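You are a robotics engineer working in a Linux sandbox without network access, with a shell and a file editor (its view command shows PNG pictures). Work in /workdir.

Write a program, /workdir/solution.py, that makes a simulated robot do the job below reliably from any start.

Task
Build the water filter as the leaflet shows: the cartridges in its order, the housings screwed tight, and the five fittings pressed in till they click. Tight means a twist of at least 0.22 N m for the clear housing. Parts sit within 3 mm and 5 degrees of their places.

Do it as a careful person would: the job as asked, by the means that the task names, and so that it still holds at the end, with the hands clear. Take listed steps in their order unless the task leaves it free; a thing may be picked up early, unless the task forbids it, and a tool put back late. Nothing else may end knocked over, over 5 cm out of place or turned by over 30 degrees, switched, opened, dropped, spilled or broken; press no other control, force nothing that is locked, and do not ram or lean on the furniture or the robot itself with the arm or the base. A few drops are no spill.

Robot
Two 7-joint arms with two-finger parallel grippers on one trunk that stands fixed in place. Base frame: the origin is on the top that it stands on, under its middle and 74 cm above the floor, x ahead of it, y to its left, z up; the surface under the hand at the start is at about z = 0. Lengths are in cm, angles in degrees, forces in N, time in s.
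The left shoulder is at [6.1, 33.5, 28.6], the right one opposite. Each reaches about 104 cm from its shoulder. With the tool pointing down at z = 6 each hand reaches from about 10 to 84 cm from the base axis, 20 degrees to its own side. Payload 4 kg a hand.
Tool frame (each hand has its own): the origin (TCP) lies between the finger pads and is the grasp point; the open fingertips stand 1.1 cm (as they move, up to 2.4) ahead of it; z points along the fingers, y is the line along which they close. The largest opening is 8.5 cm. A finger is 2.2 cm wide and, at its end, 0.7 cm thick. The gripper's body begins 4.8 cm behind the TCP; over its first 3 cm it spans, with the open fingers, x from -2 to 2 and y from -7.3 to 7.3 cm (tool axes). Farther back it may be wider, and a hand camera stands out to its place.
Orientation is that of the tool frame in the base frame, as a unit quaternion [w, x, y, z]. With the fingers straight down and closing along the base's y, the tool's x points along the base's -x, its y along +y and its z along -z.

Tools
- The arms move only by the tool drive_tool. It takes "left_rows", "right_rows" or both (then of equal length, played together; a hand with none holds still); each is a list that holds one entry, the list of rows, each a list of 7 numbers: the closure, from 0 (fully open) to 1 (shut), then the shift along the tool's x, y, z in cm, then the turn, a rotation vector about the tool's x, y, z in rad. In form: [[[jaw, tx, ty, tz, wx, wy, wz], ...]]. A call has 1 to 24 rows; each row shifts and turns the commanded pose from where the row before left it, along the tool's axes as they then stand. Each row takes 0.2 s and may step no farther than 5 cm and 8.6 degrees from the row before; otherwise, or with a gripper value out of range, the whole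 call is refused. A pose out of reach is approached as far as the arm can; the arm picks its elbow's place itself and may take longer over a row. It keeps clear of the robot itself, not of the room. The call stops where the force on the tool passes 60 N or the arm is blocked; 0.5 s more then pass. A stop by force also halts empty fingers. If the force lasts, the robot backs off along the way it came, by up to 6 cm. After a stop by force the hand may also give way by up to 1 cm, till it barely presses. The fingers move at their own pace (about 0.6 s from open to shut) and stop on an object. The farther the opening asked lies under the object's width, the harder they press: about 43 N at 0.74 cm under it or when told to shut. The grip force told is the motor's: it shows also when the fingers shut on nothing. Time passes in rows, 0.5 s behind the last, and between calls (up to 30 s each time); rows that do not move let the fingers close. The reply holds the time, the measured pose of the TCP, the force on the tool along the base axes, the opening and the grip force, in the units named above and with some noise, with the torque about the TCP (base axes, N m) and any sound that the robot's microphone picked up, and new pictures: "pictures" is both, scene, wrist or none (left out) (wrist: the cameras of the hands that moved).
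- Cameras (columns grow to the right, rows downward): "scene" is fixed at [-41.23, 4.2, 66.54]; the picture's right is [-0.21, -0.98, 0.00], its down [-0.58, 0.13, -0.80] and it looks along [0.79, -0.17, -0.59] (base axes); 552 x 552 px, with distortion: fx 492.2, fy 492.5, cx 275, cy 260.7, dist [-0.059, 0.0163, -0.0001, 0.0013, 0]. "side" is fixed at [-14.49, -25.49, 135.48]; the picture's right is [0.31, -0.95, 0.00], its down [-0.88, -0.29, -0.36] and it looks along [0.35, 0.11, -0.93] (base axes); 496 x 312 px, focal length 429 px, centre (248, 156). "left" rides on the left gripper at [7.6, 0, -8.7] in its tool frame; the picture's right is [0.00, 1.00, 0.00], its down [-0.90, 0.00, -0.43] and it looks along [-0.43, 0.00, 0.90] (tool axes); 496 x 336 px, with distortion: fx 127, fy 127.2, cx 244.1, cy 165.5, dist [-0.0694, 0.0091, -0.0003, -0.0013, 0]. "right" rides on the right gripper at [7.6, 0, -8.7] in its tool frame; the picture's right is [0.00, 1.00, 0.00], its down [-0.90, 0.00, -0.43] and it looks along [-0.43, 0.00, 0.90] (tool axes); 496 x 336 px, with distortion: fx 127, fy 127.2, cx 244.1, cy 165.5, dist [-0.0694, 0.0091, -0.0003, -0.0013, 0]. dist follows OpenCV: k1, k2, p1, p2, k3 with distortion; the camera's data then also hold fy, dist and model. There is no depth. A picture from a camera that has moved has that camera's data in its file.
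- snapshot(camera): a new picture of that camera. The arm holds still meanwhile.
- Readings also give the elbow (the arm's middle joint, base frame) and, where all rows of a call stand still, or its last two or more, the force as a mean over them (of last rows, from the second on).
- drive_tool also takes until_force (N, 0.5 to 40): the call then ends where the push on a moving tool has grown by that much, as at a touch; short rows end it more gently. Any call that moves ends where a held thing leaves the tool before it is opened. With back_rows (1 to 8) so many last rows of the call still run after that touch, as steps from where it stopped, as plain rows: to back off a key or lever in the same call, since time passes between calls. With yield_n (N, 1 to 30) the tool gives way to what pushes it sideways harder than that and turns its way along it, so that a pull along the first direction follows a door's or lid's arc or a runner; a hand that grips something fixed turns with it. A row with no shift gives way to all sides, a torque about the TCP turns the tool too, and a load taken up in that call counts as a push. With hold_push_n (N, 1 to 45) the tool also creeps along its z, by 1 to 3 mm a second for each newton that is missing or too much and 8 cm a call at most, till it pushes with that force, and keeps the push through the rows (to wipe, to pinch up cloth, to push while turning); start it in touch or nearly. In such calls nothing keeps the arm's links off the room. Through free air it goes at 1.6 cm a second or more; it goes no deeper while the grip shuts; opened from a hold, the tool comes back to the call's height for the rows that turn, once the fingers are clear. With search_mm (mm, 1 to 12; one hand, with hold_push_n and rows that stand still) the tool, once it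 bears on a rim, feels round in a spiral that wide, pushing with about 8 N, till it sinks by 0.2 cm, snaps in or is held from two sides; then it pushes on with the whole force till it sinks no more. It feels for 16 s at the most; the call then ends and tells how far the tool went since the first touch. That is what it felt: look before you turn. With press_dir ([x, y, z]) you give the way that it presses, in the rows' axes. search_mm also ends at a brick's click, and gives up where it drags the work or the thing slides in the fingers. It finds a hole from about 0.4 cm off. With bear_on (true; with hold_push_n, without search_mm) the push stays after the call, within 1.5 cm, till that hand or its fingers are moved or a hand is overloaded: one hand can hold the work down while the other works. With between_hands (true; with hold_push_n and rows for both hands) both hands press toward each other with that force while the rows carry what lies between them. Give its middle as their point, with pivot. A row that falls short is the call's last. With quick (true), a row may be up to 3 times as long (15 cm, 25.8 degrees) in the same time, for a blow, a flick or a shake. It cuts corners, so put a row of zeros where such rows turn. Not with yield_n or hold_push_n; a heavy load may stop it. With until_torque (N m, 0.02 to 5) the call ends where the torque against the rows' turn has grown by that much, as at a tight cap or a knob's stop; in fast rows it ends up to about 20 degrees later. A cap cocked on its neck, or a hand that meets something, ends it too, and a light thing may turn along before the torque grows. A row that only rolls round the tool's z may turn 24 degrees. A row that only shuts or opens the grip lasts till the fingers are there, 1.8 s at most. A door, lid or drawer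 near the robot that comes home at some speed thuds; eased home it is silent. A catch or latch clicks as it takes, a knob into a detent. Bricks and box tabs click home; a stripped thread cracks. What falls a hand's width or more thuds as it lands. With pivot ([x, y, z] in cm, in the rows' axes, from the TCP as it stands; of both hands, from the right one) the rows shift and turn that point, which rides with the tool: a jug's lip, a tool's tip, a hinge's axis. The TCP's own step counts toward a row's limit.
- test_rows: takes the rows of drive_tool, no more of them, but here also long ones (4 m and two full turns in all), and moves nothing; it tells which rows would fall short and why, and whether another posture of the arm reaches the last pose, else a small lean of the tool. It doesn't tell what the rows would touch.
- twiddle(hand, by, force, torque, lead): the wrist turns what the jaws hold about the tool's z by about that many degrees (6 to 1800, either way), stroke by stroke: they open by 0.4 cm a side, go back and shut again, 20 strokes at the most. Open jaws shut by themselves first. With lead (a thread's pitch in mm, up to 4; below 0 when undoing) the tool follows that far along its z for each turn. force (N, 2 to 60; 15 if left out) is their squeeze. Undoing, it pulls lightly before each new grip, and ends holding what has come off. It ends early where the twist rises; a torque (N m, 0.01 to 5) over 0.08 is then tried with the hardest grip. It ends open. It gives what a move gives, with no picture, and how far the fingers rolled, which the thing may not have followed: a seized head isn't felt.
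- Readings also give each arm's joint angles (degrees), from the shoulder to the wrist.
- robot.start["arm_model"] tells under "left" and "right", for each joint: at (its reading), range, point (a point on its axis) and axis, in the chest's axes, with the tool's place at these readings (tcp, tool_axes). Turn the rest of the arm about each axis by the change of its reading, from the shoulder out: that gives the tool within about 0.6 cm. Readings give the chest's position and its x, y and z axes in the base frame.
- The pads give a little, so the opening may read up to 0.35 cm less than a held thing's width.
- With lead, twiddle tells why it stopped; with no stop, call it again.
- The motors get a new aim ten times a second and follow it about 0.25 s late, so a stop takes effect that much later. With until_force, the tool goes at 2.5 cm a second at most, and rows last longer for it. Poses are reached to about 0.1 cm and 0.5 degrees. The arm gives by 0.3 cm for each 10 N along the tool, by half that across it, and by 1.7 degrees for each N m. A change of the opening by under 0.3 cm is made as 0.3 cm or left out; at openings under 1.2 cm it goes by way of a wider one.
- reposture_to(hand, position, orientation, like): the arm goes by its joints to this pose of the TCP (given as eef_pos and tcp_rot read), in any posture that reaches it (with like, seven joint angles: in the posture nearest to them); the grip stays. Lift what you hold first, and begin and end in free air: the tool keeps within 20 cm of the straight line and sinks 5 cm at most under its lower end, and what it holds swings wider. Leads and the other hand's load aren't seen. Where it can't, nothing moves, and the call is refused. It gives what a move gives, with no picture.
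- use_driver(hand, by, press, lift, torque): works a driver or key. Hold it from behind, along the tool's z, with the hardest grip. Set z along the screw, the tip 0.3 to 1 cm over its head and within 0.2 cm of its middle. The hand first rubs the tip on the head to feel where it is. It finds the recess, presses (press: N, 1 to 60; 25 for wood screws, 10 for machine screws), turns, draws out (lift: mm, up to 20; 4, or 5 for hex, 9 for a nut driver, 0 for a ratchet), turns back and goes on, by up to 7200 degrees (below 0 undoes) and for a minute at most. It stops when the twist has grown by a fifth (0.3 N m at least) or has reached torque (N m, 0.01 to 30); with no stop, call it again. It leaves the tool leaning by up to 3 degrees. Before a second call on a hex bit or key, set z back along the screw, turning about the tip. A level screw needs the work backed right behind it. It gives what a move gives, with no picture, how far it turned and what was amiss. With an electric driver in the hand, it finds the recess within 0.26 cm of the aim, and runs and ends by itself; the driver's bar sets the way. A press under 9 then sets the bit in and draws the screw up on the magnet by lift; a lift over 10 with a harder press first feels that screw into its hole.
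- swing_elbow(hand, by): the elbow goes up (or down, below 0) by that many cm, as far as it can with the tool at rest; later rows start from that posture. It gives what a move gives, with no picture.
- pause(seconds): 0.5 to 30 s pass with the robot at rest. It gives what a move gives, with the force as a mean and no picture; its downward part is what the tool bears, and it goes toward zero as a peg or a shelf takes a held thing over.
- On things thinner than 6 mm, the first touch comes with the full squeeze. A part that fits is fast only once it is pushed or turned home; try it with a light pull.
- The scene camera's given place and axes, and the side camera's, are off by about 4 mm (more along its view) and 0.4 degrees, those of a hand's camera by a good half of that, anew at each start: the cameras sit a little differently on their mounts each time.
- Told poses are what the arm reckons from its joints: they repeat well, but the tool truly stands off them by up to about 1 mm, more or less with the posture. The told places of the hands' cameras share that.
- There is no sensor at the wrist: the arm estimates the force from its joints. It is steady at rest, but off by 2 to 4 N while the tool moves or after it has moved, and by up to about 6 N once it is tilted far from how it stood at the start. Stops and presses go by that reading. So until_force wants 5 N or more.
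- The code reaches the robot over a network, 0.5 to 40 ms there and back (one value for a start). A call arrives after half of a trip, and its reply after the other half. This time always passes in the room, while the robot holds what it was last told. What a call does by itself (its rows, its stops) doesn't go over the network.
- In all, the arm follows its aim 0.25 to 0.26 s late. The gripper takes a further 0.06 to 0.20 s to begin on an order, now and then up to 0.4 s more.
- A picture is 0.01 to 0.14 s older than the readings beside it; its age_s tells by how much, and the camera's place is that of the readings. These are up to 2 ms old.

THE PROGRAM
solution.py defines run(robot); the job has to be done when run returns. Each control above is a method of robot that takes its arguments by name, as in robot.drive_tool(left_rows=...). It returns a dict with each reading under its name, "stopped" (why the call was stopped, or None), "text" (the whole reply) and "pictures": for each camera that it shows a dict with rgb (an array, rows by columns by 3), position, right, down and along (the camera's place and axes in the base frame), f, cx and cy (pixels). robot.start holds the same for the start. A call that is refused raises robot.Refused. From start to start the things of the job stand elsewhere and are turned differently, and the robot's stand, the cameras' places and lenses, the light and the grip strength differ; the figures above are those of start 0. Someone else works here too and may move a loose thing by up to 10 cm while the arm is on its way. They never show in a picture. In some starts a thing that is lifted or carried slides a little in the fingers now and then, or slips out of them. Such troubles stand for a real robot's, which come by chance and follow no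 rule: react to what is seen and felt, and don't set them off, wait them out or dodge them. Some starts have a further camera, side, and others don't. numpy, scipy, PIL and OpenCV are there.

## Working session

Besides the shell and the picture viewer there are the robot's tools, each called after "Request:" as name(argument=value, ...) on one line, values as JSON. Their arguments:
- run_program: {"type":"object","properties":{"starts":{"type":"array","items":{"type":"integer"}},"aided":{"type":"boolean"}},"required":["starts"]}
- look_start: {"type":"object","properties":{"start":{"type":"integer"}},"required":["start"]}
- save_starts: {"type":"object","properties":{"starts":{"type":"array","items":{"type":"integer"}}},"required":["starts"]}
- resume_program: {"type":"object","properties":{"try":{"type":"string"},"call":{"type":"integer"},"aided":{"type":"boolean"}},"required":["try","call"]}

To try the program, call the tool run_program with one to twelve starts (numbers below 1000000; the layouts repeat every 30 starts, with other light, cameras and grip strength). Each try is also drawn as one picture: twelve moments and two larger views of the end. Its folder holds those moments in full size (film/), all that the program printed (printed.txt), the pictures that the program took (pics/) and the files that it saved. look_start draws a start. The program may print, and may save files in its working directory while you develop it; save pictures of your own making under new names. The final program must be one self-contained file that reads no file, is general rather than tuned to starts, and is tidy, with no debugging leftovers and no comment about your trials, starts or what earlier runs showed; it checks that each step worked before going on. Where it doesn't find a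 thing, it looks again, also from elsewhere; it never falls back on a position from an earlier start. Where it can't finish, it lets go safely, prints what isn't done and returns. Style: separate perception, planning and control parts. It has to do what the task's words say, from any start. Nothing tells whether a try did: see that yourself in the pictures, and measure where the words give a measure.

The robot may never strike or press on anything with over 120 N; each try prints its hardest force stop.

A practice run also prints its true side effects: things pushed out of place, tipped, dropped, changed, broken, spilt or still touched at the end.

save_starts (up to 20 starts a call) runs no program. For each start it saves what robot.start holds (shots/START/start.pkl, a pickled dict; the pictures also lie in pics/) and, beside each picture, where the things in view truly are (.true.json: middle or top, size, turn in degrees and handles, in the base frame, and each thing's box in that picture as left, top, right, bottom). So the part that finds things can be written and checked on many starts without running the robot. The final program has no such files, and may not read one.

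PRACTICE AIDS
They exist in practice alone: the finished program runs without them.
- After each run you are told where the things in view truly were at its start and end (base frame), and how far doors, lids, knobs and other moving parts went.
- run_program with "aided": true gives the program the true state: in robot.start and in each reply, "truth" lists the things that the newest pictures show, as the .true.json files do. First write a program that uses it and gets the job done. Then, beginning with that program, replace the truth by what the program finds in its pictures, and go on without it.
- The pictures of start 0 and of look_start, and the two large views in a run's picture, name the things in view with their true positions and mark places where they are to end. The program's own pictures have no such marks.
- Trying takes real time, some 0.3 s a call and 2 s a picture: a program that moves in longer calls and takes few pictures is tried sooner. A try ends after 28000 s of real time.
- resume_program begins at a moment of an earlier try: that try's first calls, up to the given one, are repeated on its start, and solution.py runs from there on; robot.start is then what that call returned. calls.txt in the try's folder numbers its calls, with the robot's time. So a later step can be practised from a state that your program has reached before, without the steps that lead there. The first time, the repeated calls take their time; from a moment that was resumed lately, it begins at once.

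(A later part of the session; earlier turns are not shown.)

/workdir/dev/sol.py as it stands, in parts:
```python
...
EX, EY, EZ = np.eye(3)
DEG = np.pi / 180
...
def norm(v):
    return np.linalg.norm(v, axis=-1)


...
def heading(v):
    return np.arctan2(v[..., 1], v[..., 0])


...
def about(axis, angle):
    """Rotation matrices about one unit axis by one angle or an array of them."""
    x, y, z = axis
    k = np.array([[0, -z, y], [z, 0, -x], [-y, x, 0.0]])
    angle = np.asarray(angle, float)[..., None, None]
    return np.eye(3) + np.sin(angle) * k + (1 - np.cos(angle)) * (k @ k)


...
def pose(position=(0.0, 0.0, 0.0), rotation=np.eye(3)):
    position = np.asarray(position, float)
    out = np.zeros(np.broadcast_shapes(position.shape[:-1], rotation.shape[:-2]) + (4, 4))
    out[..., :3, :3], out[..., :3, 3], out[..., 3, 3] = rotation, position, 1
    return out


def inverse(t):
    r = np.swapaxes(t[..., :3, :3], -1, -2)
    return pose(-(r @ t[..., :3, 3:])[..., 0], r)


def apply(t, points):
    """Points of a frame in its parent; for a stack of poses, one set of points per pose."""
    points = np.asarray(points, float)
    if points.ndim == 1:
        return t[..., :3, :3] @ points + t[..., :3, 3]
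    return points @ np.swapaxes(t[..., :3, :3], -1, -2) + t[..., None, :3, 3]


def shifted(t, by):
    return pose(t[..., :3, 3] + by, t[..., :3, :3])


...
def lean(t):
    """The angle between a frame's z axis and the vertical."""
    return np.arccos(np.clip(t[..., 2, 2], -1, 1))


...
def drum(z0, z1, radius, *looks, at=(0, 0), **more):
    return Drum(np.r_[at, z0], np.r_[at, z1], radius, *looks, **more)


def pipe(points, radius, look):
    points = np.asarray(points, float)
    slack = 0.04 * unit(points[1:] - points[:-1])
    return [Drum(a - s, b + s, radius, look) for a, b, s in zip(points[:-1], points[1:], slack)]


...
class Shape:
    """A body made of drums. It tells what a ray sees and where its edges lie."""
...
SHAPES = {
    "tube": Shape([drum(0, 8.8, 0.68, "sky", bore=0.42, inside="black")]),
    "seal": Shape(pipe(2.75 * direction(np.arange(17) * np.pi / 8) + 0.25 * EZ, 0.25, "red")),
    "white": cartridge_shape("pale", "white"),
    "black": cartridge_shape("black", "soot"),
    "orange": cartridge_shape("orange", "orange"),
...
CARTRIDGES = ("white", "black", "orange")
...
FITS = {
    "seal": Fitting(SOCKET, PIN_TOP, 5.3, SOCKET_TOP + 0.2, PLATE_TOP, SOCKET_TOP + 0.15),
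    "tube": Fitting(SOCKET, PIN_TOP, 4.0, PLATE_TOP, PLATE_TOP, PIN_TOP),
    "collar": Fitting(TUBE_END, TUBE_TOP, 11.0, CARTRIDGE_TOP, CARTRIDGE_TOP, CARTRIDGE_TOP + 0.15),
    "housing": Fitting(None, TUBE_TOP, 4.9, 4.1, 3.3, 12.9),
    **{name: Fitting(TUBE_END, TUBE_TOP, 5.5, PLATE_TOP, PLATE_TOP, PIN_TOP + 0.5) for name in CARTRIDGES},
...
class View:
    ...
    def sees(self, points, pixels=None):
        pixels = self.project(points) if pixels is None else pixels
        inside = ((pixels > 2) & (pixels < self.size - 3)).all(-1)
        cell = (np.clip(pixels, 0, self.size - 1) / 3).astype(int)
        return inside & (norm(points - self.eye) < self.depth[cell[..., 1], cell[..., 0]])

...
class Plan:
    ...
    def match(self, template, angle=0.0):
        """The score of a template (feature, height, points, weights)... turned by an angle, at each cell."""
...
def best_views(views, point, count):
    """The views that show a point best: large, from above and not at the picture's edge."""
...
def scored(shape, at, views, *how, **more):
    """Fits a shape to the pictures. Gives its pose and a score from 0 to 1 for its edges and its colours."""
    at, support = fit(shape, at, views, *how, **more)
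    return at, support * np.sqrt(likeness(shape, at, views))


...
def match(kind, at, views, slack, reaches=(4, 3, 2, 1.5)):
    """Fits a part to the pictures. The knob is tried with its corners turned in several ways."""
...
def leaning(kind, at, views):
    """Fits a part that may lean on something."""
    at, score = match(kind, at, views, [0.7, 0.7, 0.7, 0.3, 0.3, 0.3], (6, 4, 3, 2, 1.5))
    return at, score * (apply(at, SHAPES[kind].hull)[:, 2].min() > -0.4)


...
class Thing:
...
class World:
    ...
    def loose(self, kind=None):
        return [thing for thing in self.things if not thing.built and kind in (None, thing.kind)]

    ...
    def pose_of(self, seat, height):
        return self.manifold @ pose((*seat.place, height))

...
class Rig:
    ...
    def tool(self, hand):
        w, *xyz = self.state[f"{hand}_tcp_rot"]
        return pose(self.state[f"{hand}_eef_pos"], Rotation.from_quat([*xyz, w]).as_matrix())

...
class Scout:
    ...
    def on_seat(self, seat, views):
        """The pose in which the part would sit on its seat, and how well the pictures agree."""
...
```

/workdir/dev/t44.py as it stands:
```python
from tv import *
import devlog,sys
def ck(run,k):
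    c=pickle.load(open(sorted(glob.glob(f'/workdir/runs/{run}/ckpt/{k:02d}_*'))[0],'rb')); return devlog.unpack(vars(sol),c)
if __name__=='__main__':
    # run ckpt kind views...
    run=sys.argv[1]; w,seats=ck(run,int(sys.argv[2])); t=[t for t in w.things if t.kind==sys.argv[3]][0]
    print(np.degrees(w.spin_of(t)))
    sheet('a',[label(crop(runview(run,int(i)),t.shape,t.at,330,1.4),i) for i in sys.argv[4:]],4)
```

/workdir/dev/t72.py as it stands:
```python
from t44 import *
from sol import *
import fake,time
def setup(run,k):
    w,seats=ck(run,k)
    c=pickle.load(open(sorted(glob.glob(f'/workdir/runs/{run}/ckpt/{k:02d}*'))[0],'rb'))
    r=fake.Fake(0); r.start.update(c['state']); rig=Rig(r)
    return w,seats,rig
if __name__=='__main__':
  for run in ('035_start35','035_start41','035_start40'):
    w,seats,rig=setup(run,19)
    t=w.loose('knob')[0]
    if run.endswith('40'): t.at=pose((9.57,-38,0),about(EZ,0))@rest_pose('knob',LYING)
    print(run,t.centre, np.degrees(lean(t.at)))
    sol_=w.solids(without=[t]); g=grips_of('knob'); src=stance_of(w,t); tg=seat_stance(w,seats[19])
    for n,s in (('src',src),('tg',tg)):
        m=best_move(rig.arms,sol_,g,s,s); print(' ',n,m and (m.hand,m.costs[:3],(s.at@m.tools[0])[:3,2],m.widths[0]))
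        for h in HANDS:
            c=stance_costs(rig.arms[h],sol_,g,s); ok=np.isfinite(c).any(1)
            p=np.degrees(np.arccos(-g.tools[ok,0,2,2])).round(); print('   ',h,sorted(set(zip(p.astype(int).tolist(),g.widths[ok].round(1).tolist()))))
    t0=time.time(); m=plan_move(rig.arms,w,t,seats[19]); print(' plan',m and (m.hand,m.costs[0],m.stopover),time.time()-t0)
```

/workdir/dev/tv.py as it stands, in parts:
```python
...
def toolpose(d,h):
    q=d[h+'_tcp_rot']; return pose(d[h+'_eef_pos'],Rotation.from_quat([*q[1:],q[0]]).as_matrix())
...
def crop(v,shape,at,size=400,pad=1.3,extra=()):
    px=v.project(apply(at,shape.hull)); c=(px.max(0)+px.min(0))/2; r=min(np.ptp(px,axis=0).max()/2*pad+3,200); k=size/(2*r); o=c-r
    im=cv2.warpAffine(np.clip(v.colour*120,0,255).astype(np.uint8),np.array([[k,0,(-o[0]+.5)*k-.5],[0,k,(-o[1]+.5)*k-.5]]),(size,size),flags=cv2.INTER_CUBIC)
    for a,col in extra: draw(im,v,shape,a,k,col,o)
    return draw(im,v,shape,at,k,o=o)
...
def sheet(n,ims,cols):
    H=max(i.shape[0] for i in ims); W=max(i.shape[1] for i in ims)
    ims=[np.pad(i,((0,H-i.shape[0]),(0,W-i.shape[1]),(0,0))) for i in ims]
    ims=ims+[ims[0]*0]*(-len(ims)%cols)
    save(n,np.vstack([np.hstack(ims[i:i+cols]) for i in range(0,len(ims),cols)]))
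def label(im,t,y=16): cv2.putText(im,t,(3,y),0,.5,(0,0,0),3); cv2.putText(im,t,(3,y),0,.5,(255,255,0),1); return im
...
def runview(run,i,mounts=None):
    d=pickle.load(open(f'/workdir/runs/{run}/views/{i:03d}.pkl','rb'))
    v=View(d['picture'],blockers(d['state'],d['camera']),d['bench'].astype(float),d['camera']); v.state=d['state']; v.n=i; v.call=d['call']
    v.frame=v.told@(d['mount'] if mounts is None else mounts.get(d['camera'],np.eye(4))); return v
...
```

View /workdir/v/a.png

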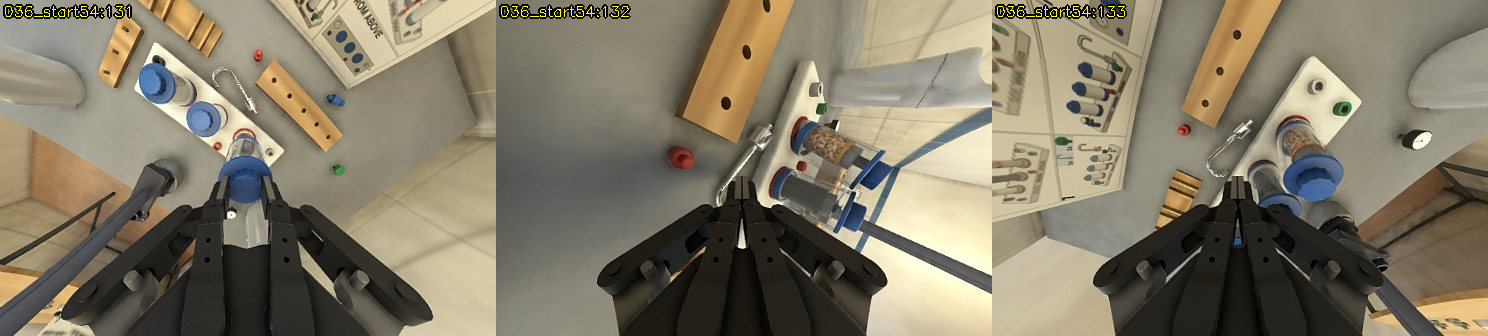

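```bash
cd /workdir/dev; cat > t91.py <<'E'
from t72 import *
import re,collections
res=collections.defaultdict(list)
class S(Scout):
    def track_manifold(s,v): return 0
for r in sorted(glob.glob('/workdir/runs/03[56]_*'))[::2]:
    run=r.split('/')[-1]; txt=open(r+'/log.txt').read()
    for k in (1,2,4,5,7,8,10,11,12,13,14):
        if f'SEAT {k} ' not in txt or not glob.glob(r+f'/ckpt/{k:02d}_*'): continue
        w,seats=ck(run,k); i=int(re.findall(r'view (\d+)',txt.split(f'SEAT {k} ')[0])[-1])
        v=runview(run,i); seat=seats[k]; home=w.pose_of(seat,FITS[seat.kind].home)
        if v.sees(apply(home,SHAPES[seat.kind].hull)).mean()<.7: continue
        seat.thing=Thing(seat.kind,home)
        res['cart' if seat.kind in CARTRIDGES else seat.kind].append(S(None,None,w).on_seat(seat,[v])[1])
        if k==14 or k==13:
            seat=seats[k-1]; home=w.pose_of(seat,3.3)
            if seat.thing and v.sees(apply(home,SHAPES[seat.kind].hull)).mean()>.7: res['housing on'].append(S(None,None,w).on_seat(seat,[v])[1])
for k,v in res.items(): print(k,len(v),np.sort(v)[::-1][:14])
E
python3 t91.py; grep -h "twidd" ../runs/029*/log.txt ../runs/03[56]*/log.txt | grep -o "q\[[^]]*\]" | awk -F, '{print ($2<0?-$2:$2)}' | sort -n | head -20 | tr '\n' ' '; grep -h "inspect" ../runs/03[56]*/log.txt | awk '{k=$2; if(k=="white"||k=="black"||k=="orange")k=k; a[k]=a[k]" "$4} END{for(k in a)print k,a[k]}' | python3 -c "
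import sys,numpy as np
for l in sys.stdin:
    p=l.split(); v=np.array(p[1:],float); print(p[0],len(v),np.percentile(v,[2,10,25,50,90]).round(2))"
```

```text
    inspect seal score 0.00 off [-0.02  0.01  0.  ] lean 0.0
    inspect seal score 0.00 off [-0.07  0.04  0.  ] lean 0.0
    inspect tube score 0.01 off [ 0.  0. -0.] lean 0.3
    inspect tube score 0.02 off [-0. -0. -0.] lean 1.7
    inspect orange score 0.01 off [-0.3   0.03  0.  ] lean 0.0
    inspect black score 0.13 off [ 0.   -0.02 -0.  ] lean 0.0
    collar 0.07 bare 0.39
    inspect collar score 0.00 off [ 0.28  0.04 -0.  ] lean 0.0
    collar 0.14 bare 0.48
    inspect collar score 0.00 off [-0.01  0.49 -0.  ] lean 0.0
    inspect housing score 0.02 off [-0.29 -0.23  0.  ] lean 0.0
    inspect housing score 0.01 off [ 0.04  0.12 -0.  ] lean 0.0
    inspect housing score 0.07 off [-0.23  0.05  0.  ] lean 0.0
    inspect housing score 0.00 off [ 0. -0.  0.] lean 0.0
    inspect housing score 0.09 off [-0.21  0.04  0.  ] lean 0.0
    inspect seal score 0.00 off [-0.05  0.06  0.  ] lean 0.0
    inspect seal score 0.00 off [ 0.02  0.09 -0.  ] lean 0.0
    inspect tube score 0.00 off [ 0. -0. -0.] lean 1.0
    inspect tube score 0.00 off [-0. -0. -0.] lean 0.2
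    inspect black score 0.05 off [ 0.01 -0.11  0.  ] lean 0.0
    inspect orange score 0.01 off [-0.05 -0.03  0.  ] lean 0.0
    collar 0.09 bare 0.64
    inspect collar score 0.00 off [ 0.04 -0.07  0.  ] lean 0.0
    collar 0.16 bare 0.52
    inspect collar score 0.00 off [-0.41 -0.18  0.  ] lean 0.0
    inspect housing score 0.07 off [ 0.28  0.35 -0.  ] lean 0.0
    inspect housing score 0.09 off [-0.22 -0.16  0.  ] lean 0.0
    inspect housing score 0.00 off [-0.06 -0.25 -0.  ] lean 0.0
    inspect housing score 0.08 off [-0.18  0.02  0.  ] lean 0.0
    inspect seal score 0.00 off [ 0.06  0.04 -0.  ] lean 0.0
    inspect seal score 0.00 off [-0.04  0.05 -0.  ] lean 0.0
    inspect tube score 0.00 off [-0. -0. -0.] lean 0.0
    inspect tube score 0.03 off [ 0.  0. -0.] lean 1.7
    inspect black score 0.04 off [-0.04  0.03  0.  ] lean 0.0
    inspect orange score 0.00 off [-0.06 -0.02  0.  ] lean 0.0
    collar 0.04 bare 0.45
    inspect collar score 0.00 off [ 0.09 -0.14 -0.  ] lean 0.0
    collar 0.06 bare 0.54
    inspect collar score 0.00 off [-0.24  0.17 -0.  ] lean 0.0
    inspect housing score 0.02 off [-0.3   0.08  0.  ] lean 0.0
    inspect housing score 0.01 off [ 0.16 -0.31  0.  ] lean 0.0
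    inspect housing score 0.09 off [ 0.04 -0.13  0.  ] lean 0.0
    inspect housing score 0.01 off [-0.27 -0.23  0.  ] lean 0.0
    inspect housing score 0.10 off [-0.09  0.14  0.  ] lean 0.0
    inspect seal score 0.00 off [-0.09  0.01 -0.  ] lean 0.0
    inspect seal score 0.00 off [-0.05  0.05 -0.  ] lean 0.0
    inspect tube score 0.00 off [-0.  0.  0.] lean 0.0
    inspect tube score 0.00 off [ 0.  0. -0.] lean 0.0
    inspect black score 0.13 off [-0.17 -0.02  0.  ] lean 0.0
    inspect orange score 0.01 off [-0.16 -0.05  0.  ] lean 0.0
    collar 0.17 bare 0.58
    inspect collar score 0.00 off [-0.12 -0.02 -0.  ] lean 0.0
    collar 0.06 bare 0.54
    inspect collar score 0.00 off [-0.13  0.15 -0.  ] lean 0.0
    inspect housing score 0.02 off [-0.23 -0.19  0.  ] lean 0.0
    inspect housing score 0.02 off [-0.23 -0.34  0.  ] lean 0.0
    inspect housing score 0.12 off [ 0.13 -0.33  0.  ] lean 0.0
    inspect housing score 0.02 off [ 0.04 -0.    0.  ] lean 0.0
    inspect housing score 0.10 off [ 0.1  -0.12  0.  ] lean 0.0
    inspect seal score 0.00 off [-0.05  0.04  0.  ] lean 0.0
    inspect seal score 0.00 off [0.06 0.05 0.  ] lean 0.0
    inspect tube score 0.00 off [ 0. -0. -0.] lean 1.2
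    inspect tube score 0.03 off [-0. -0.  0.] lean 1.8
    inspect black score 0.05 off [ 0.28  0.12 -0.  ] lean 0.0
    inspect orange score 0.00 off [ 0.    0.05 -0.  ] lean 0.0
    collar 0.07 bare 0.62
    inspect collar score 0.00 off [ 0.16 -0.05 -0.  ] lean 0.0
    collar 0.06 bare 0.56
    inspect collar score 0.00 off [ 0.26  0.28 -0.  ] lean 0.0
    inspect housing score 0.00 off [-0.32  0.11  0.  ] lean 0.0
    inspect housing score 0.03 off [-0.11  0.47 -0.  ] lean 0.0
    inspect housing score 0.10 off [-0.28  0.03  0.  ] lean 0.0
    inspect housing score 0.06 off [-0.32  0.25 -0.  ] lean 0.0
    inspect housing score 0.11 off [0.14 0.36 0.  ] lean 0.0
    inspect seal score 0.00 off [ 0.   -0.01 -0.  ] lean 0.0
    inspect tube score 0.00 off [ 0. -0. -0.] lean 1.8
    inspect tube score 0.00 off [-0.  0.  0.] lean 1.6
    inspect black score 0.12 off [-0.08 -0.07 -0.  ] lean 0.0
    inspect orange score 0.01 off [-0.02  0.14 -0.  ] lean 0.0
    collar 0.07 bare 0.53
    inspect collar score 0.00 off [ 0.22 -0.04 -0.  ] lean 0.0
    collar 0.04 bare 0.56
    inspect collar score 0.00 off [ 0.09  0.19 -0.  ] lean 0.0
    inspect housing score 0.05 off [-0.15 -0.54 -0.  ] lean 0.0
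    inspect housing score 0.09 off [-0.22 -0.29  0.  ] lean 0.0
    inspect housing score 0.12 off [ 0.12 -0.06  0.  ] lean 0.0
    inspect housing score 0.05 off [ 0.4   0.17 -0.  ] lean 0.0
    inspect housing score 0.11 off [-0.17  0.05  0.  ] lean 0.0
    inspect seal score 0.00 off [-0.02  0.05 -0.  ] lean 0.0
    inspect seal score 0.00 off [-0.01  0.07 -0.  ] lean 0.0
    inspect tube score 0.00 off [-0. -0. -0.] lean 0.3
    inspect tube score 0.00 off [0. 0. 0.] lean 0.0
    inspect black score 0.07 off [-0.06  0.01  0.  ] lean 0.0
    collar 0.06 bare 0.45
    inspect collar score 0.00 off [ 0.16 -0.14 -0.  ] lean 0.0
    collar 0.13 bare 0.51
    inspect collar score 0.00 off [ 0.53 -0.1   0.  ] lean 0.0
    inspect housing score 0.03 off [-0.36  0.09  0.  ] lean 0.0
    inspect housing score 0.02 off [-0.32 -0.08  0.  ] lean 0.0
    inspect housing score 0.11 off [-0.01  0.31  0.  ] lean 0.0
    inspect housing score 0.02 off [ 0.27 -0.21  0.  ] lean 0.0
    inspect housing score 0.09 off [-0.06 -0.09  0.  ] lean 0.0
    inspect seal score 0.00 off [ 0.05  0.06 -0.  ] lean 0.0
    inspect tube score 0.00 off [-0. -0. -0.] lean 0.0
    inspect tube score 0.00 off [ 0.  0. -0.] lean 0.2
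    inspect black score 0.07 off [ 0.05  0.07 -0.  ] lean 0.0
    inspect orange score 0.00 off [ 0.12 -0.07 -0.  ] lean 0.0
    collar 0.04 bare 0.38
    inspect collar score 0.00 off [-0.09  0.08 -0.  ] lean 0.0
    collar 0.07 bare 0.47
    inspect collar score 0.00 off [-0.05  0.2  -0.  ] lean 0.0
    inspect housing score 0.04 off [ 0.2  -0.09  0.  ] lean 0.0
    inspect housing score 0.07 off [ 0.08 -0.09 -0.  ] lean 0.0
    inspect housing score 0.01 off [-0.06  0.05 -0.  ] lean 0.0
    inspect housing score 0.08 off [ 0.15 -0.09 -0.  ] lean 0.0
    inspect seal score 0.00 off [ 0.01  0.08 -0.  ] lean 0.0
    inspect seal score 0.00 off [-0.02  0.04  0.  ] lean 0.0
    inspect tube score 0.00 off [ 0. -0. -0.] lean 1.2
    inspect tube score 0.00 off [ 0.  0. -0.] lean 0.8
    inspect black score 0.04 off [-0.01  0.   -0.  ] lean 0.0
    inspect orange score 0.00 off [ 0.02  0.12 -0.  ] lean 0.0
    collar 0.14 bare 0.60
    inspect collar score 0.00 off [-0.5   0.09  0.  ] lean 0.0
    collar 0.08 bare 0.66
    inspect collar score 0.00 off [-0.13  0.09 -0.  ] lean 0.0
    inspect housing score 0.03 off [-0.28  0.09  0.  ] lean 0.0
    inspect housing score 0.06 off [ 0.49  0.26 -0.  ] lean 0.0
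    inspect housing score 0.10 off [-0.08 -0.26 -0.  ] lean 0.0
    inspect housing score 0.02 off [-0.15 -0.24  0.  ] lean 0.0
    inspect housing score 0.09 off [ 0.2  -0.32  0.  ] lean 0.0
    inspect seal score 0.00 off [-0.06  0.06 -0.  ] lean 0.0
    inspect seal score 0.00 off [ 0.04  0.09 -0.  ] lean 0.0
    inspect tube score 0.00 off [-0. -0. -0.] lean 2.1
    inspect tube score 0.00 off [ 0. -0. -0.] lean 0.1
    inspect black score 0.12 off [-0.01  0.06  0.  ] lean 0.0
    inspect orange score 0.01 off [-0.04 -0.08  0.  ] lean 0.0
    collar 0.06 bare 0.68
    inspect collar score 0.00 off [ 0.17 -0.17 -0.  ] lean 0.0
    collar 0.07 bare 0.69
    inspect collar score 0.00 off [ 0.04  0.08 -0.  ] lean 0.0
    inspect housing score 0.08 off [ 0.33  0.52 -0.  ] lean 0.0
    inspect housing score 0.11 off [-0.26 -0.29  0.  ] lean 0.0
    inspect housing score 0.06 off [-0.34  0.19 -0.  ] lean 0.0
    inspect housing score 0.09 off [0.27 0.1  0.  ] lean 0.0
    inspect seal score 0.00 off [ 0.05  0.14 -0.  ] lean 0.0
    inspect seal score 0.00 off [-0.01  0.09  0.  ] lean 0.0
    inspect tube score 0.00 off [-0.  0.  0.] lean 0.5
    inspect tube score 0.00 off [-0. -0. -0.] lean 1.0
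    inspect black score 0.15 off [0.02 0.02 0.  ] lean 0.0
    inspect orange score 0.01 off [0.   0.07 0.  ] lean 0.0
    collar 0.14 bare 0.57
    inspect collar score 0.00 off [-0.32  0.04 -0.  ] lean 0.0
    collar 0.13 bare 0.56
    inspect collar score 0.00 off [ 0.4  -0.22  0.  ] lean 0.0
    inspect housing score 0.02 off [0.4 0.1 0. ] lean 0.0
    inspect housing score 0.03 off [ 0.06 -0.06  0.  ] lean 0.0
    inspect housing score 0.09 off [0.16 0.13 0.  ] lean 0.0
    inspect seal score 0.00 off [ 0.   -0.01  0.  ] lean 0.0
    inspect seal score 0.00 off [-0.08  0.06  0.  ] lean 0.0
    inspect tube score 0.00 off [0. 0. 0.] lean 1.9
    inspect black score 0.08 off [-0.06  0.09  0.  ] lean 0.0
    inspect orange score 0.00 off [-0.05  0.04 -0.  ] lean 0.0
    collar 0.10 bare 0.46
    inspect collar score 0.00 off [-0.48 -0.16  0.  ] lean 0.0
    inspect housing score 0.01 off [-0.1  0.   0. ] lean 0.0
    inspect housing score 0.09 off [-0.1   0.12  0.  ] lean 0.0
    inspect housing score 0.02 off [ 0.54 -0.32  0.  ] lean 0.0
    inspect housing score 0.08 off [-0.03 -0.04 -0.  ] lean 0.0
seal 22 [0. 0. 0. 0. 0. 0. 0. 0. 0. 0. 0. 0. 0. 0.]
tube 23 [0.03 0.03 0.02 0.01 0.   0.   0.   0.   0.   0.   0.   0.   0.   0.  ]
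cart 23 [0.15 0.13 0.13 0.12 0.12 0.08 0.07 0.07 0.05 0.05 0.04 0.04 0.01 0.01]
collar 23 [0. 0. 0. 0. 0. 0. 0. 0. 0. 0. 0. 0. 0. 0.]
housing 31 [0.09 0.06 0.04 0.03 0.03 0.03 0.02 0.02 0.02 0.02 0.02 0.02 0.02 0.01]
housing on 23 [0.12 0.12 0.11 0.11 0.11 0.11 0.1  0.1  0.1  0.1  0.09 0.09 0.09 0.09]
 2  2  3  3  4  4  5  5  6  6  6  6  6  7  8  8  8  8  9  10 gauge 55 [0.42 0.48 0.56 0.63 0.82]
orange 23 [0.28 0.32 0.34 0.39 0.45]Traceback (most recent call last):
  File "<string>", line 4, in <module>
    p=l.split(); v=np.array(p[1:],float); print(p[0],len(v),np.percentile(v,[2,10,25,50,90]).round(2))
                   ~~~~~~~~^^^^^^^^^^^^^
ValueError: could not convert string to float: '2759,'
```

```bash
cd /workdir/dev; cat > t92.py <<'E'
from t72 import *
run='036_start59'
w,seats=ck(run,18); m=w.pose_of(seats[18],0)
ims=[]
v=runview(run,163); tool=toolpose(v.state,'right'); print(tool[:3,3],tool[:3,2],m[:3,3])
foot=m[:3,3]+[.08,.07+.05,4.65]+(tool[:3,3]-[31.5,-13.71,11.67])
best=max((scored(SHAPES['tap'],pose(foot,about(EZ,a)),[v],[.05,.05,.05,0,0,.1],pivot=foot) for a in np.arange(24)*15*DEG),key=lambda f:f[1])
print(best[1],np.degrees(heading(best[0][:3,0])), np.degrees(heading(m[:3,0])))
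ih=inverse(tool)@best[0]
for i in (161,162,163):
    v=runview(run,i); at=toolpose(v.state,'right')@ih
    ims.append(label(crop(v,SHAPES['tap'],at,500,1.2),str(i)))
t=w.loose('tap')[0]
vs=[runview(run,i) for i in (158,159,160)]
at=leaning('tap',t.at,vs)[0]; at,s=match('tap',at,vs,[.3,.3,.2,.08,.08,.08],(3,2,1.5)); print(s,apply(at,np.array([[0,0,0],[0,0,2.4],[0,0,11.5],[4.4,0,10.4]])))
for v in vs: ims.append(label(crop(v,SHAPES['tap'],at,500,1.2),str(v.n)))
sheet('a',ims,3)
E
python3 t92.py
```

```text
[ 31.35 -13.86  13.22] [-0.83  0.02 -0.56] [ 29.44 -13.73  -0.01]
0.20659376004735577 -149.67808391776276 -91.72882857209082
0.44654104272022654 [[ 46.82 -14.86   0.64]
 [ 47.24 -12.49   0.67]
 [ 48.86  -3.54   0.78]
 [ 44.35  -3.84   0.43]]
```

View /workdir/v/a.png

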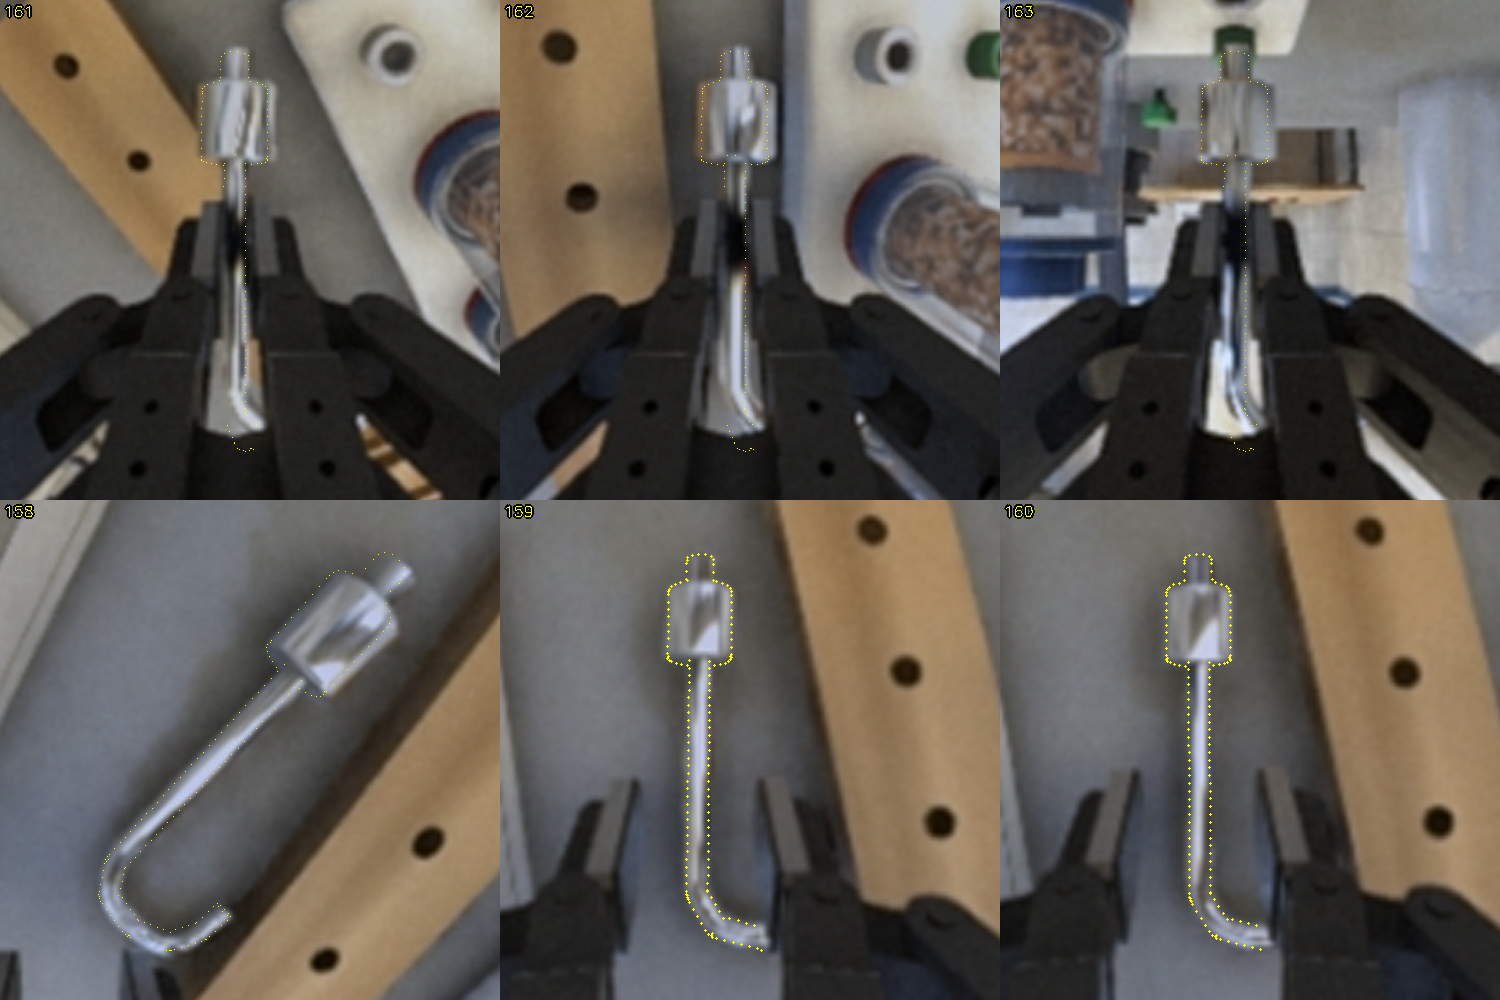

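```bash
cd /workdir/dev; cat > t93.py <<'E'
from t44 import *
import re
def shape(rb,rp):
    bend=[(2.2-2.2*np.cos(a),0,11.5+1.5*np.sin(a)) for a in np.linspace(0,np.pi,7)]
    return Shape([drum(0,1.2,.47,'chrome'),drum(1.2,3.6,rb,'chrome')]+pipe([(0,0,3.6)]+bend+[(4.4,0,10.35)],rp,'steel'))
new=shape(1.23,.38)
for r in sorted(glob.glob('/workdir/runs/03[56]_*')):
    run=r.split('/')[-1]
    if not glob.glob(r+'/ckpt/18_*'): continue
    pre=open(r+'/log.txt').read().split('SEAT 18')[1].split('take tap')[0]
    ids=[int(x) for x in re.findall(r'view (\d+)',pre)][-3:]
    w,seats=ck(run,18); t=w.loose('tap')[0]; vs=[runview(run,i) for i in ids]
    at=leaning('tap',t.at,vs)[0]; at,s=match('tap',at,vs,[.3,.3,.2,.08,.08,.08],(3,2,1.5))
    out=f'{run} old s {s:.2f} body z {apply(at,2.4*EZ)[2]:.2f} lean {np.degrees(lean(at)):.0f} |'
    b=apply(at,2.4*EZ); a=shifted(at,(1.26-b[2])*EZ); b=apply(a,2.4*EZ)
    a,s=scored(new,a,vs,[.5,.5,0,.1,.1,.1],pivot=b,reaches=(6,4,3,2,1.5)); b=apply(a,2.4*EZ)
    a,s=scored(new,a,vs,[.5,.5,0,.1,.1,.1],pivot=b,reaches=(3,2,1.5))
    out+=f' fixed s {s:.2f} lean {np.degrees(lean(a)):.0f} z {apply(a,np.array([[0,0,11.5],[4.4,0,10.4]]))[:,2]} |'
    f,s=scored(new,a,vs,[.3,.3,.2,.08,.08,.08],reaches=(3,2,1.5))
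    print(out,f'free s {s:.2f} body z {apply(f,2.4*EZ)[2]:.2f} moved {norm(apply(f,2.4*EZ)-apply(at,2.4*EZ)):.2f}')
E
python3 t93.py | grep -v inspect
```

```text
035_start30 old s 0.44 body z 1.97 lean 99 | fixed s 0.38 lean 95 z [0.39 0.61] | free s 0.38 body z 1.18 moved 0.84
035_start31 old s 0.52 body z 1.11 lean 92 | fixed s 0.44 lean 94 z [0.64 0.78] | free s 0.47 body z 0.97 moved 0.14
035_start32 old s 0.51 body z 0.61 lean 94 | fixed s 0.45 lean 97 z [0.2  0.69] | free s 0.45 body z 0.94 moved 0.34
035_start33 old s 0.54 body z 1.42 lean 94 | fixed s 0.53 lean 93 z [0.72 0.47] | free s 0.53 body z 1.20 moved 0.23
035_start34 old s 0.46 body z 1.23 lean 91 | fixed s 0.43 lean 91 z [1.06 0.73] | free s 0.44 body z 1.07 moved 0.18
035_start35 old s 0.44 body z 1.14 lean 94 | fixed s 0.39 lean 95 z [0.39 3.59] | free s 0.43 body z 0.94 moved 0.24
035_start36 old s 0.45 body z 0.24 lean 88 | fixed s 0.39 lean 95 z [0.45 0.62] | free s 0.40 body z 0.93 moved 0.69
035_start37 old s 0.48 body z 1.52 lean 95 | fixed s 0.41 lean 93 z [0.72 0.88] | free s 0.46 body z 1.54 moved 0.11
035_start38 old s 0.48 body z 1.28 lean 96 | fixed s 0.48 lean 98 z [0.07 0.83] | free s 0.48 body z 1.28 moved 0.05
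035_start39 old s 0.45 body z 1.39 lean 93 | fixed s 0.44 lean 92 z [0.92 0.47] | free s 0.44 body z 1.30 moved 0.09
035_start40 old s 0.56 body z 1.10 lean 95 | fixed s 0.51 lean 97 z [0.17 0.77] | free s 0.52 body z 1.13 moved 0.04
035_start41 old s 0.37 body z 0.48 lean 88 | fixed s 0.34 lean 92 z [0.98 0.61] | free s 0.35 body z 1.14 moved 0.68
036_start42 old s 0.54 body z 1.47 lean 96 | fixed s 0.47 lean 94 z [0.59 0.48] | free s 0.46 body z 1.35 moved 0.12
036_start48 old s 0.36 body z 1.40 lean 94 | fixed s 0.34 lean 91 z [1.04 0.27] | free s 0.35 body z 1.22 moved 0.18
036_start50 old s 0.44 body z 1.42 lean 94 | fixed s 0.45 lean 93 z [0.75 0.7 ] | free s 0.45 body z 1.32 moved 0.12
036_start52 old s 0.39 body z 1.15 lean 96 | fixed s 0.37 lean 96 z [0.26 2.6 ] | free s 0.37 body z 1.22 moved 0.09
036_start53 old s 0.18 body z 0.67 lean 80 | fixed s 0.26 lean 86 z [1.9 0.8] | free s 0.27 body z 1.24 moved 0.58
036_start54 old s 0.52 body z 0.81 lean 92 | fixed s 0.48 lean 96 z [0.35 1.  ] | free s 0.49 body z 1.20 moved 0.41
036_start55 old s 0.43 body z 1.51 lean 78 | fixed s 0.43 lean 76 z [3.42 2.51] | free s 0.44 body z 1.42 moved 0.12
036_start56 old s 0.53 body z 1.54 lean 96 | fixed s 0.48 lean 96 z [0.38 0.82] | free s 0.48 body z 1.27 moved 0.28
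036_start57 old s 0.51 body z 0.99 lean 96 | fixed s 0.43 lean 98 z [-0.01  0.16] | free s 0.49 body z 0.81 moved 0.31
036_start58 old s 0.46 body z 1.42 lean 95 | fixed s 0.46 lean 94 z [0.59 0.81] | free s 0.46 body z 1.36 moved 0.11
036_start59 old s 0.45 body z 0.67 lean 89 | fixed s 0.40 lean 96 z [0.27 0.2 ] | free s 0.41 body z 1.24 moved 0.64
```

```bash
cd /workdir/dev; cat > t94.py <<'E'
from t72 import *
import re
lid=Shape(SHAPES['housing'].drums[1:])
on=[];off=[]
for r in sorted(glob.glob('/workdir/runs/03[56]_*'))[::2]:
    run=r.split('/')[-1]; txt=open(r+'/log.txt').read()
    if 'SEAT 15 ' not in txt: continue
    w,seats=ck(run,14)
    a=[int(x) for x in re.findall(r'view (\d+)',txt.split('SEAT 14 ')[1].split('SEAT 15')[0])]
    b=[int(x) for x in re.findall(r'view (\d+)',txt.split('SEAT 11 ')[1].split('SEAT 12')[0])]
    for ids,out in ((a,on),(b,off)):
        home=w.pose_of(seats[13],3.7)
        vs=best_views([runview(run,i) for i in ids],apply(home,10*EZ),1)
        if not vs or vs[0].sees(apply(home,lid.hull)).mean()<.7: continue
        out.append([(lambda f:(round(f[1],2),round(f[0][2,3],1)))(scored(s,home,vs,[.3,.3,.3,0,0,0])) for s in (lid,SHAPES['housing'])])
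print(np.array(on).reshape(-1,4).T); print(np.array(off).reshape(-1,4).T)
v=[runview('036_start51',i) for i in (124,125)]; w,seats=ck('036_start51',13); home=w.pose_of(seats[13],3.7)
for vs in (v[:1],v[1:],v): print([(lambda f:(round(f[1],2),(f[0]-home)[:3,3]))(scored(s,home,vs,[.3,.3,.3,0,0,0])) for s in (lid,SHAPES['housing'])])
E
python3 t94.py; cat devlog.py | sed -n 1,200p | grep -n "thing\|covers" 
```

```text
[[0.92 0.95 0.81 0.8  0.74 0.94 0.88 0.81 0.63 0.76 0.94 0.88]
 [3.4  3.5  3.4  3.5  3.3  3.5  3.5  3.6  3.6  3.4  3.6  3.4 ]
 [0.92 0.95 0.54 0.43 0.74 0.94 0.71 0.51 0.29 0.76 0.6  0.74]
 [3.4  3.5  3.4  3.5  3.3  3.5  3.5  3.6  3.7  3.4  3.6  3.4 ]]
[[0.01 0.02 0.04 0.02 0.   0.02 0.01 0.02 0.01 0.02 0.06 0.02]
 [3.7  3.7  3.7  3.7  3.7  3.7  3.7  3.8  3.7  3.7  3.6  3.7 ]
 [0.01 0.02 0.03 0.02 0.   0.02 0.01 0.02 0.01 0.02 0.04 0.01]
 [3.7  3.7  3.7  3.7  3.7  3.7  3.7  3.8  3.7  3.6  3.7  3.7 ]]
[(np.float64(0.61), array([-0.04,  0.11,  0.41])), (np.float64(0.25), array([-0.07,  0.03,  0.26]))]
[(np.float64(0.0), array([-0.,  0.,  0.])), (np.float64(0.01), array([ 0.16, -0.06, -0.1 ]))]
[(np.float64(0.37), array([-0.04,  0.11,  0.41])), (np.float64(0.13), array([-0.07,  0.03,  0.26]))]
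46:        world={k:v for k,v in vars(world).items() if k!='things'},things=[(t.kind,t.at,t.built) for t in world.things],
47:        seats=[(s.kind,s.place,s.name,None if not s.thing else world.things.index(s.thing),s.done) for s in seats])
49:    w=G['World'](c['world']['manifold']); vars(w).update(c['world']); w.things=[G['Thing'](*t) for t in c['things']]
50:    seats=[G['Seat'](k,p,n,None if i is None else w.things[i],d) for k,p,n,i,d in c['seats']]
51:    for i in (12,13,14): seats[i].covers=seats[i-3]
72:                if seat.thing is None and opts.get('goon'):
74:                    self.clear_up(); seat.thing=0
75:        else: seat.thing=0
```

```bash
cd /workdir/dev; cat ed.py; sed -n 55,110p devlog.py; cat x_job.py; grep -n "def gaps" -A22 src/c_robot.py src/e_motion.py | cut -d- -f3- | head -40; grep -n "^class Drums" -A28 src/*.py | cut -d- -f3-
```

```text
def sub(f,a,b):
    f='/workdir/dev/'+(f if '.' in f else [x for x in __import__('glob').glob('src/*.py') if x.startswith('src/'+f+'_')][0])
    s=open(f).read(); assert s.count(a)==1,(f,a,s.count(a)); open(f,'w').write(s.replace(a,b))
def between(f,a,b,new):
    f='/workdir/dev/'+[x for x in __import__('glob').glob('src/*.py') if x.startswith('src/'+f+'_')][0]
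    s=open(f).read(); assert s.count(a)==1,(a,s.count(a)); i=s.index(a); j=s.index(b,i+1) if b else len(s); open(f,'w').write(s[:i]+new+s[j:])
    import glob,json,traceback,builtins
    S=install(G); L=G['LOG']; opts=json.load(open('/workdir/dev/opts.json')); opts.update(opts.get(os.getcwd().split('start')[-1].split('_')[0],{}))
    G['print']=lambda *a:(L('PRINT',*a),builtins.print(f"[{S['n']}]",*a) if opts.get('loud') or str(a[0]).startswith(('Stop','The f')) else None)
    os.makedirs('ckpt',exist_ok=True); B=G['Builder']; inst=B.install; seats_in_order=G['seats_in_order']; box={}
    def sio(order): box['seats']=seats_in_order(order); return box['seats']
    G['seats_in_order']=sio
    class Enough(Exception): pass
    def install_(self,seat):
        k=box['seats'].index(seat); self.rig.call('pause',seconds=0.5); st=self.rig.state
        pickle.dump(pack(self.world,box['seats'],self.rig,S['n']),open(f"ckpt/{k:02d}_{st['t']:.1f}_{st['left_eef_pos'][0]:.1f}.pkl",'wb'))
        L(f"SEAT {k} {seat.name} call {S['n']} t {st['t']:.0f} cpu {time.process_time():.0f}")
        if k>=opts.get('stop',99): raise Enough()
        if k not in opts.get('skip',[]) and not (k<15 and k%3 in box.setdefault('dead',set())):
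            self.ROUNDS=opts.get('rounds',self.ROUNDS)
            inst(self,seat)
            if not seat.done:
                G['print']('GAVE UP',seat.name)
                if seat.thing is None and opts.get('goon'):
                    if 3<=k<15: box['dead'].add(k%3)
                    self.clear_up(); seat.thing=0
        else: seat.thing=0
    B.install=install_
    fin=B.finish
    def finish_(self):
        import numpy as np
        try:
            self.clear_up(); w=self.world; sc=self.scout; L('FINAL LOOK')
            for k in (19,16):
                s=box['seats'][k]
                if s.done:
                    vs=sc.pair(w.pose_of(s,6.0)[:3,3],13); sc.track_manifold(vs); h=w.pose_of(s,3.0)
                    at=G['facing'](s.kind,h,vs); f=G['FACES'][s.kind]
                    L(f"FINAL {s.kind} {np.degrees(G['wrap'](f*G['heading']((G['inverse'](h)@at)[:3,0]))/f):.1f}")
            s=box['seats'][18]
            if s.done:
                vs=sc.pair(G['apply'](w.pose_of(s,3.0),(2.2,0,13)),9); sc.track_manifold(vs); h=w.pose_of(s,3.0)
                at,q=G['best_of'](G['scored'](G['SPOUT'],h@G['spun'](a*G['DEG']),vs,[0.02,0.02,0.1,0.02,0.02,0.2],pivot=h[:3,3]) for a in (-10,-5,0,5,10))
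                L(f"FINAL tap {np.degrees(G['heading']((G['inverse'](h)@at)[:3,0])):.1f} score {q:.2f}")
        except Exception: L(traceback.format_exc())
        fin(self)
    B.finish=finish_
    try:
        if robot.start['t']<1: return run(robot)
        st=robot.start; f=sorted(glob.glob(opts.get('ckpt') or f"/workdir/runs/*/ckpt/*_{st['t']:.1f}_{st['left_eef_pos'][0]:.1f}.pkl"))[0]
        c=pickle.load(open(f,'rb')); S['n']=c['n']; L('resumed',f)
        robot.start.update({k:c['state'][k] for k in('arm_model','chest position')})
        rig=G['Rig'](robot); rig.mounts,rig.bench,rig.asked,rig.clicks=c['mounts'],c['bench'],c['asked'],c['clicks']
        world,seats=unpack(G,c); box['seats']=seats; pilot=G['Pilot'](rig,world); scout=G['Scout'](rig,pilot,world); b=B(rig,pilot,scout,world)
        k0=int(os.path.basename(f)[:2]); exec(opts.get('hack',''),G,locals())
        for seat in seats[k0:]: b.install(seat)
        G['print']('The filter is built (resumed)')
    except Enough: pass
    except Exception: L(traceback.format_exc()); builtins.print(traceback.format_exc()[-700:])
import sys; sys.path.insert(0,'/workdir/dev')
import devlog
_run=run
def run(robot):
    devlog.job(globals(),robot,_run)
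src/e_motion.py:53:def gaps(solids, body, reach=3.0, bench=True):
    """The room between each ball and the nearest solid or the bench, up to the reach."""
    flat = body.reshape(-1, 4)
    points, radii = flat[:, :3], flat[:, 3]
    gap = np.minimum(points[:, 2] - radii, reach) if bench else np.full(len(flat), float(reach))
    if len(flat):
        low, high = (np.ascontiguousarray(points.T) + side * (radii + reach) for side in (-1, 1))
        least, most = low.min(1), high.max(1)
        for solid in solids:
            if (solid.low < most).all() and (solid.high > least).all():
                near = np.flatnonzero((low[1] < solid.high[1]) & (high[1] > solid.low[1]) & (low[2] < solid.high[2]))
                near = near[(low[0, near] < solid.high[0]) & (high[0, near] > solid.low[0])]
                if len(near):
                    gap[near] = np.minimum(gap[near], solid.distance(points[near]) - radii[near])
    return gap.reshape(body.shape[:-1])


def link_gap(arm, solids, q):
    """The room round the arm's links; its column counts from the forearm on, its upper arm for the hand."""
    links, hand = arm.link_balls(q), moved(arm.forward(q), PALM[-9:])
    gap = np.minimum(gaps(solids, links[..., 2:, :]).min(-1), gaps([Balls(arm.column)], links[..., 7:, :]).min(-1))
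    line = hand[..., :, None, :] - links[..., None, 1:5, :] * [1, 1, 1, -1]
    return np.minimum(gap, (norm(line[..., :3]) - line[..., 3]).min((-1, -2)))
src/e_motion.py:23:class Drums:
    """A shape to keep clear of."""

    def __init__(self, shape, at, margin=0.0):
        self.shape, self.back, self.margin = shape, inverse(at), margin
        hull = apply(at, shape.hull)
        self.low, self.high = hull.min(0) - margin, hull.max(0) + margin

    def distance(self, points):
        shape = self.shape
        line = apply(self.back, points)[:, None] - shape.a
        along = dot(line, shape.axis)
        out = np.sqrt(np.maximum(dot(line, line) - along ** 2, 0)) - shape.radius
        beyond = np.abs(along - shape.length / 2) - shape.length / 2
        inside = np.minimum(np.maximum(out, beyond), 0)
        return (np.hypot(np.maximum(out, 0), np.maximum(beyond, 0)) + inside).min(1) - self.margin


class Balls:
    """A part of the robot to keep clear of."""

    def __init__(self, body, margin=0.0):
        self.centres, self.radii = body[:, :3], body[:, 3] + margin
        self.low = (self.centres - self.radii[:, None]).min(0)
        self.high = (self.centres + self.radii[:, None]).max(0)

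    def distance(self, points):
        return (cdist(points, self.centres) - self.radii).min(1)
```

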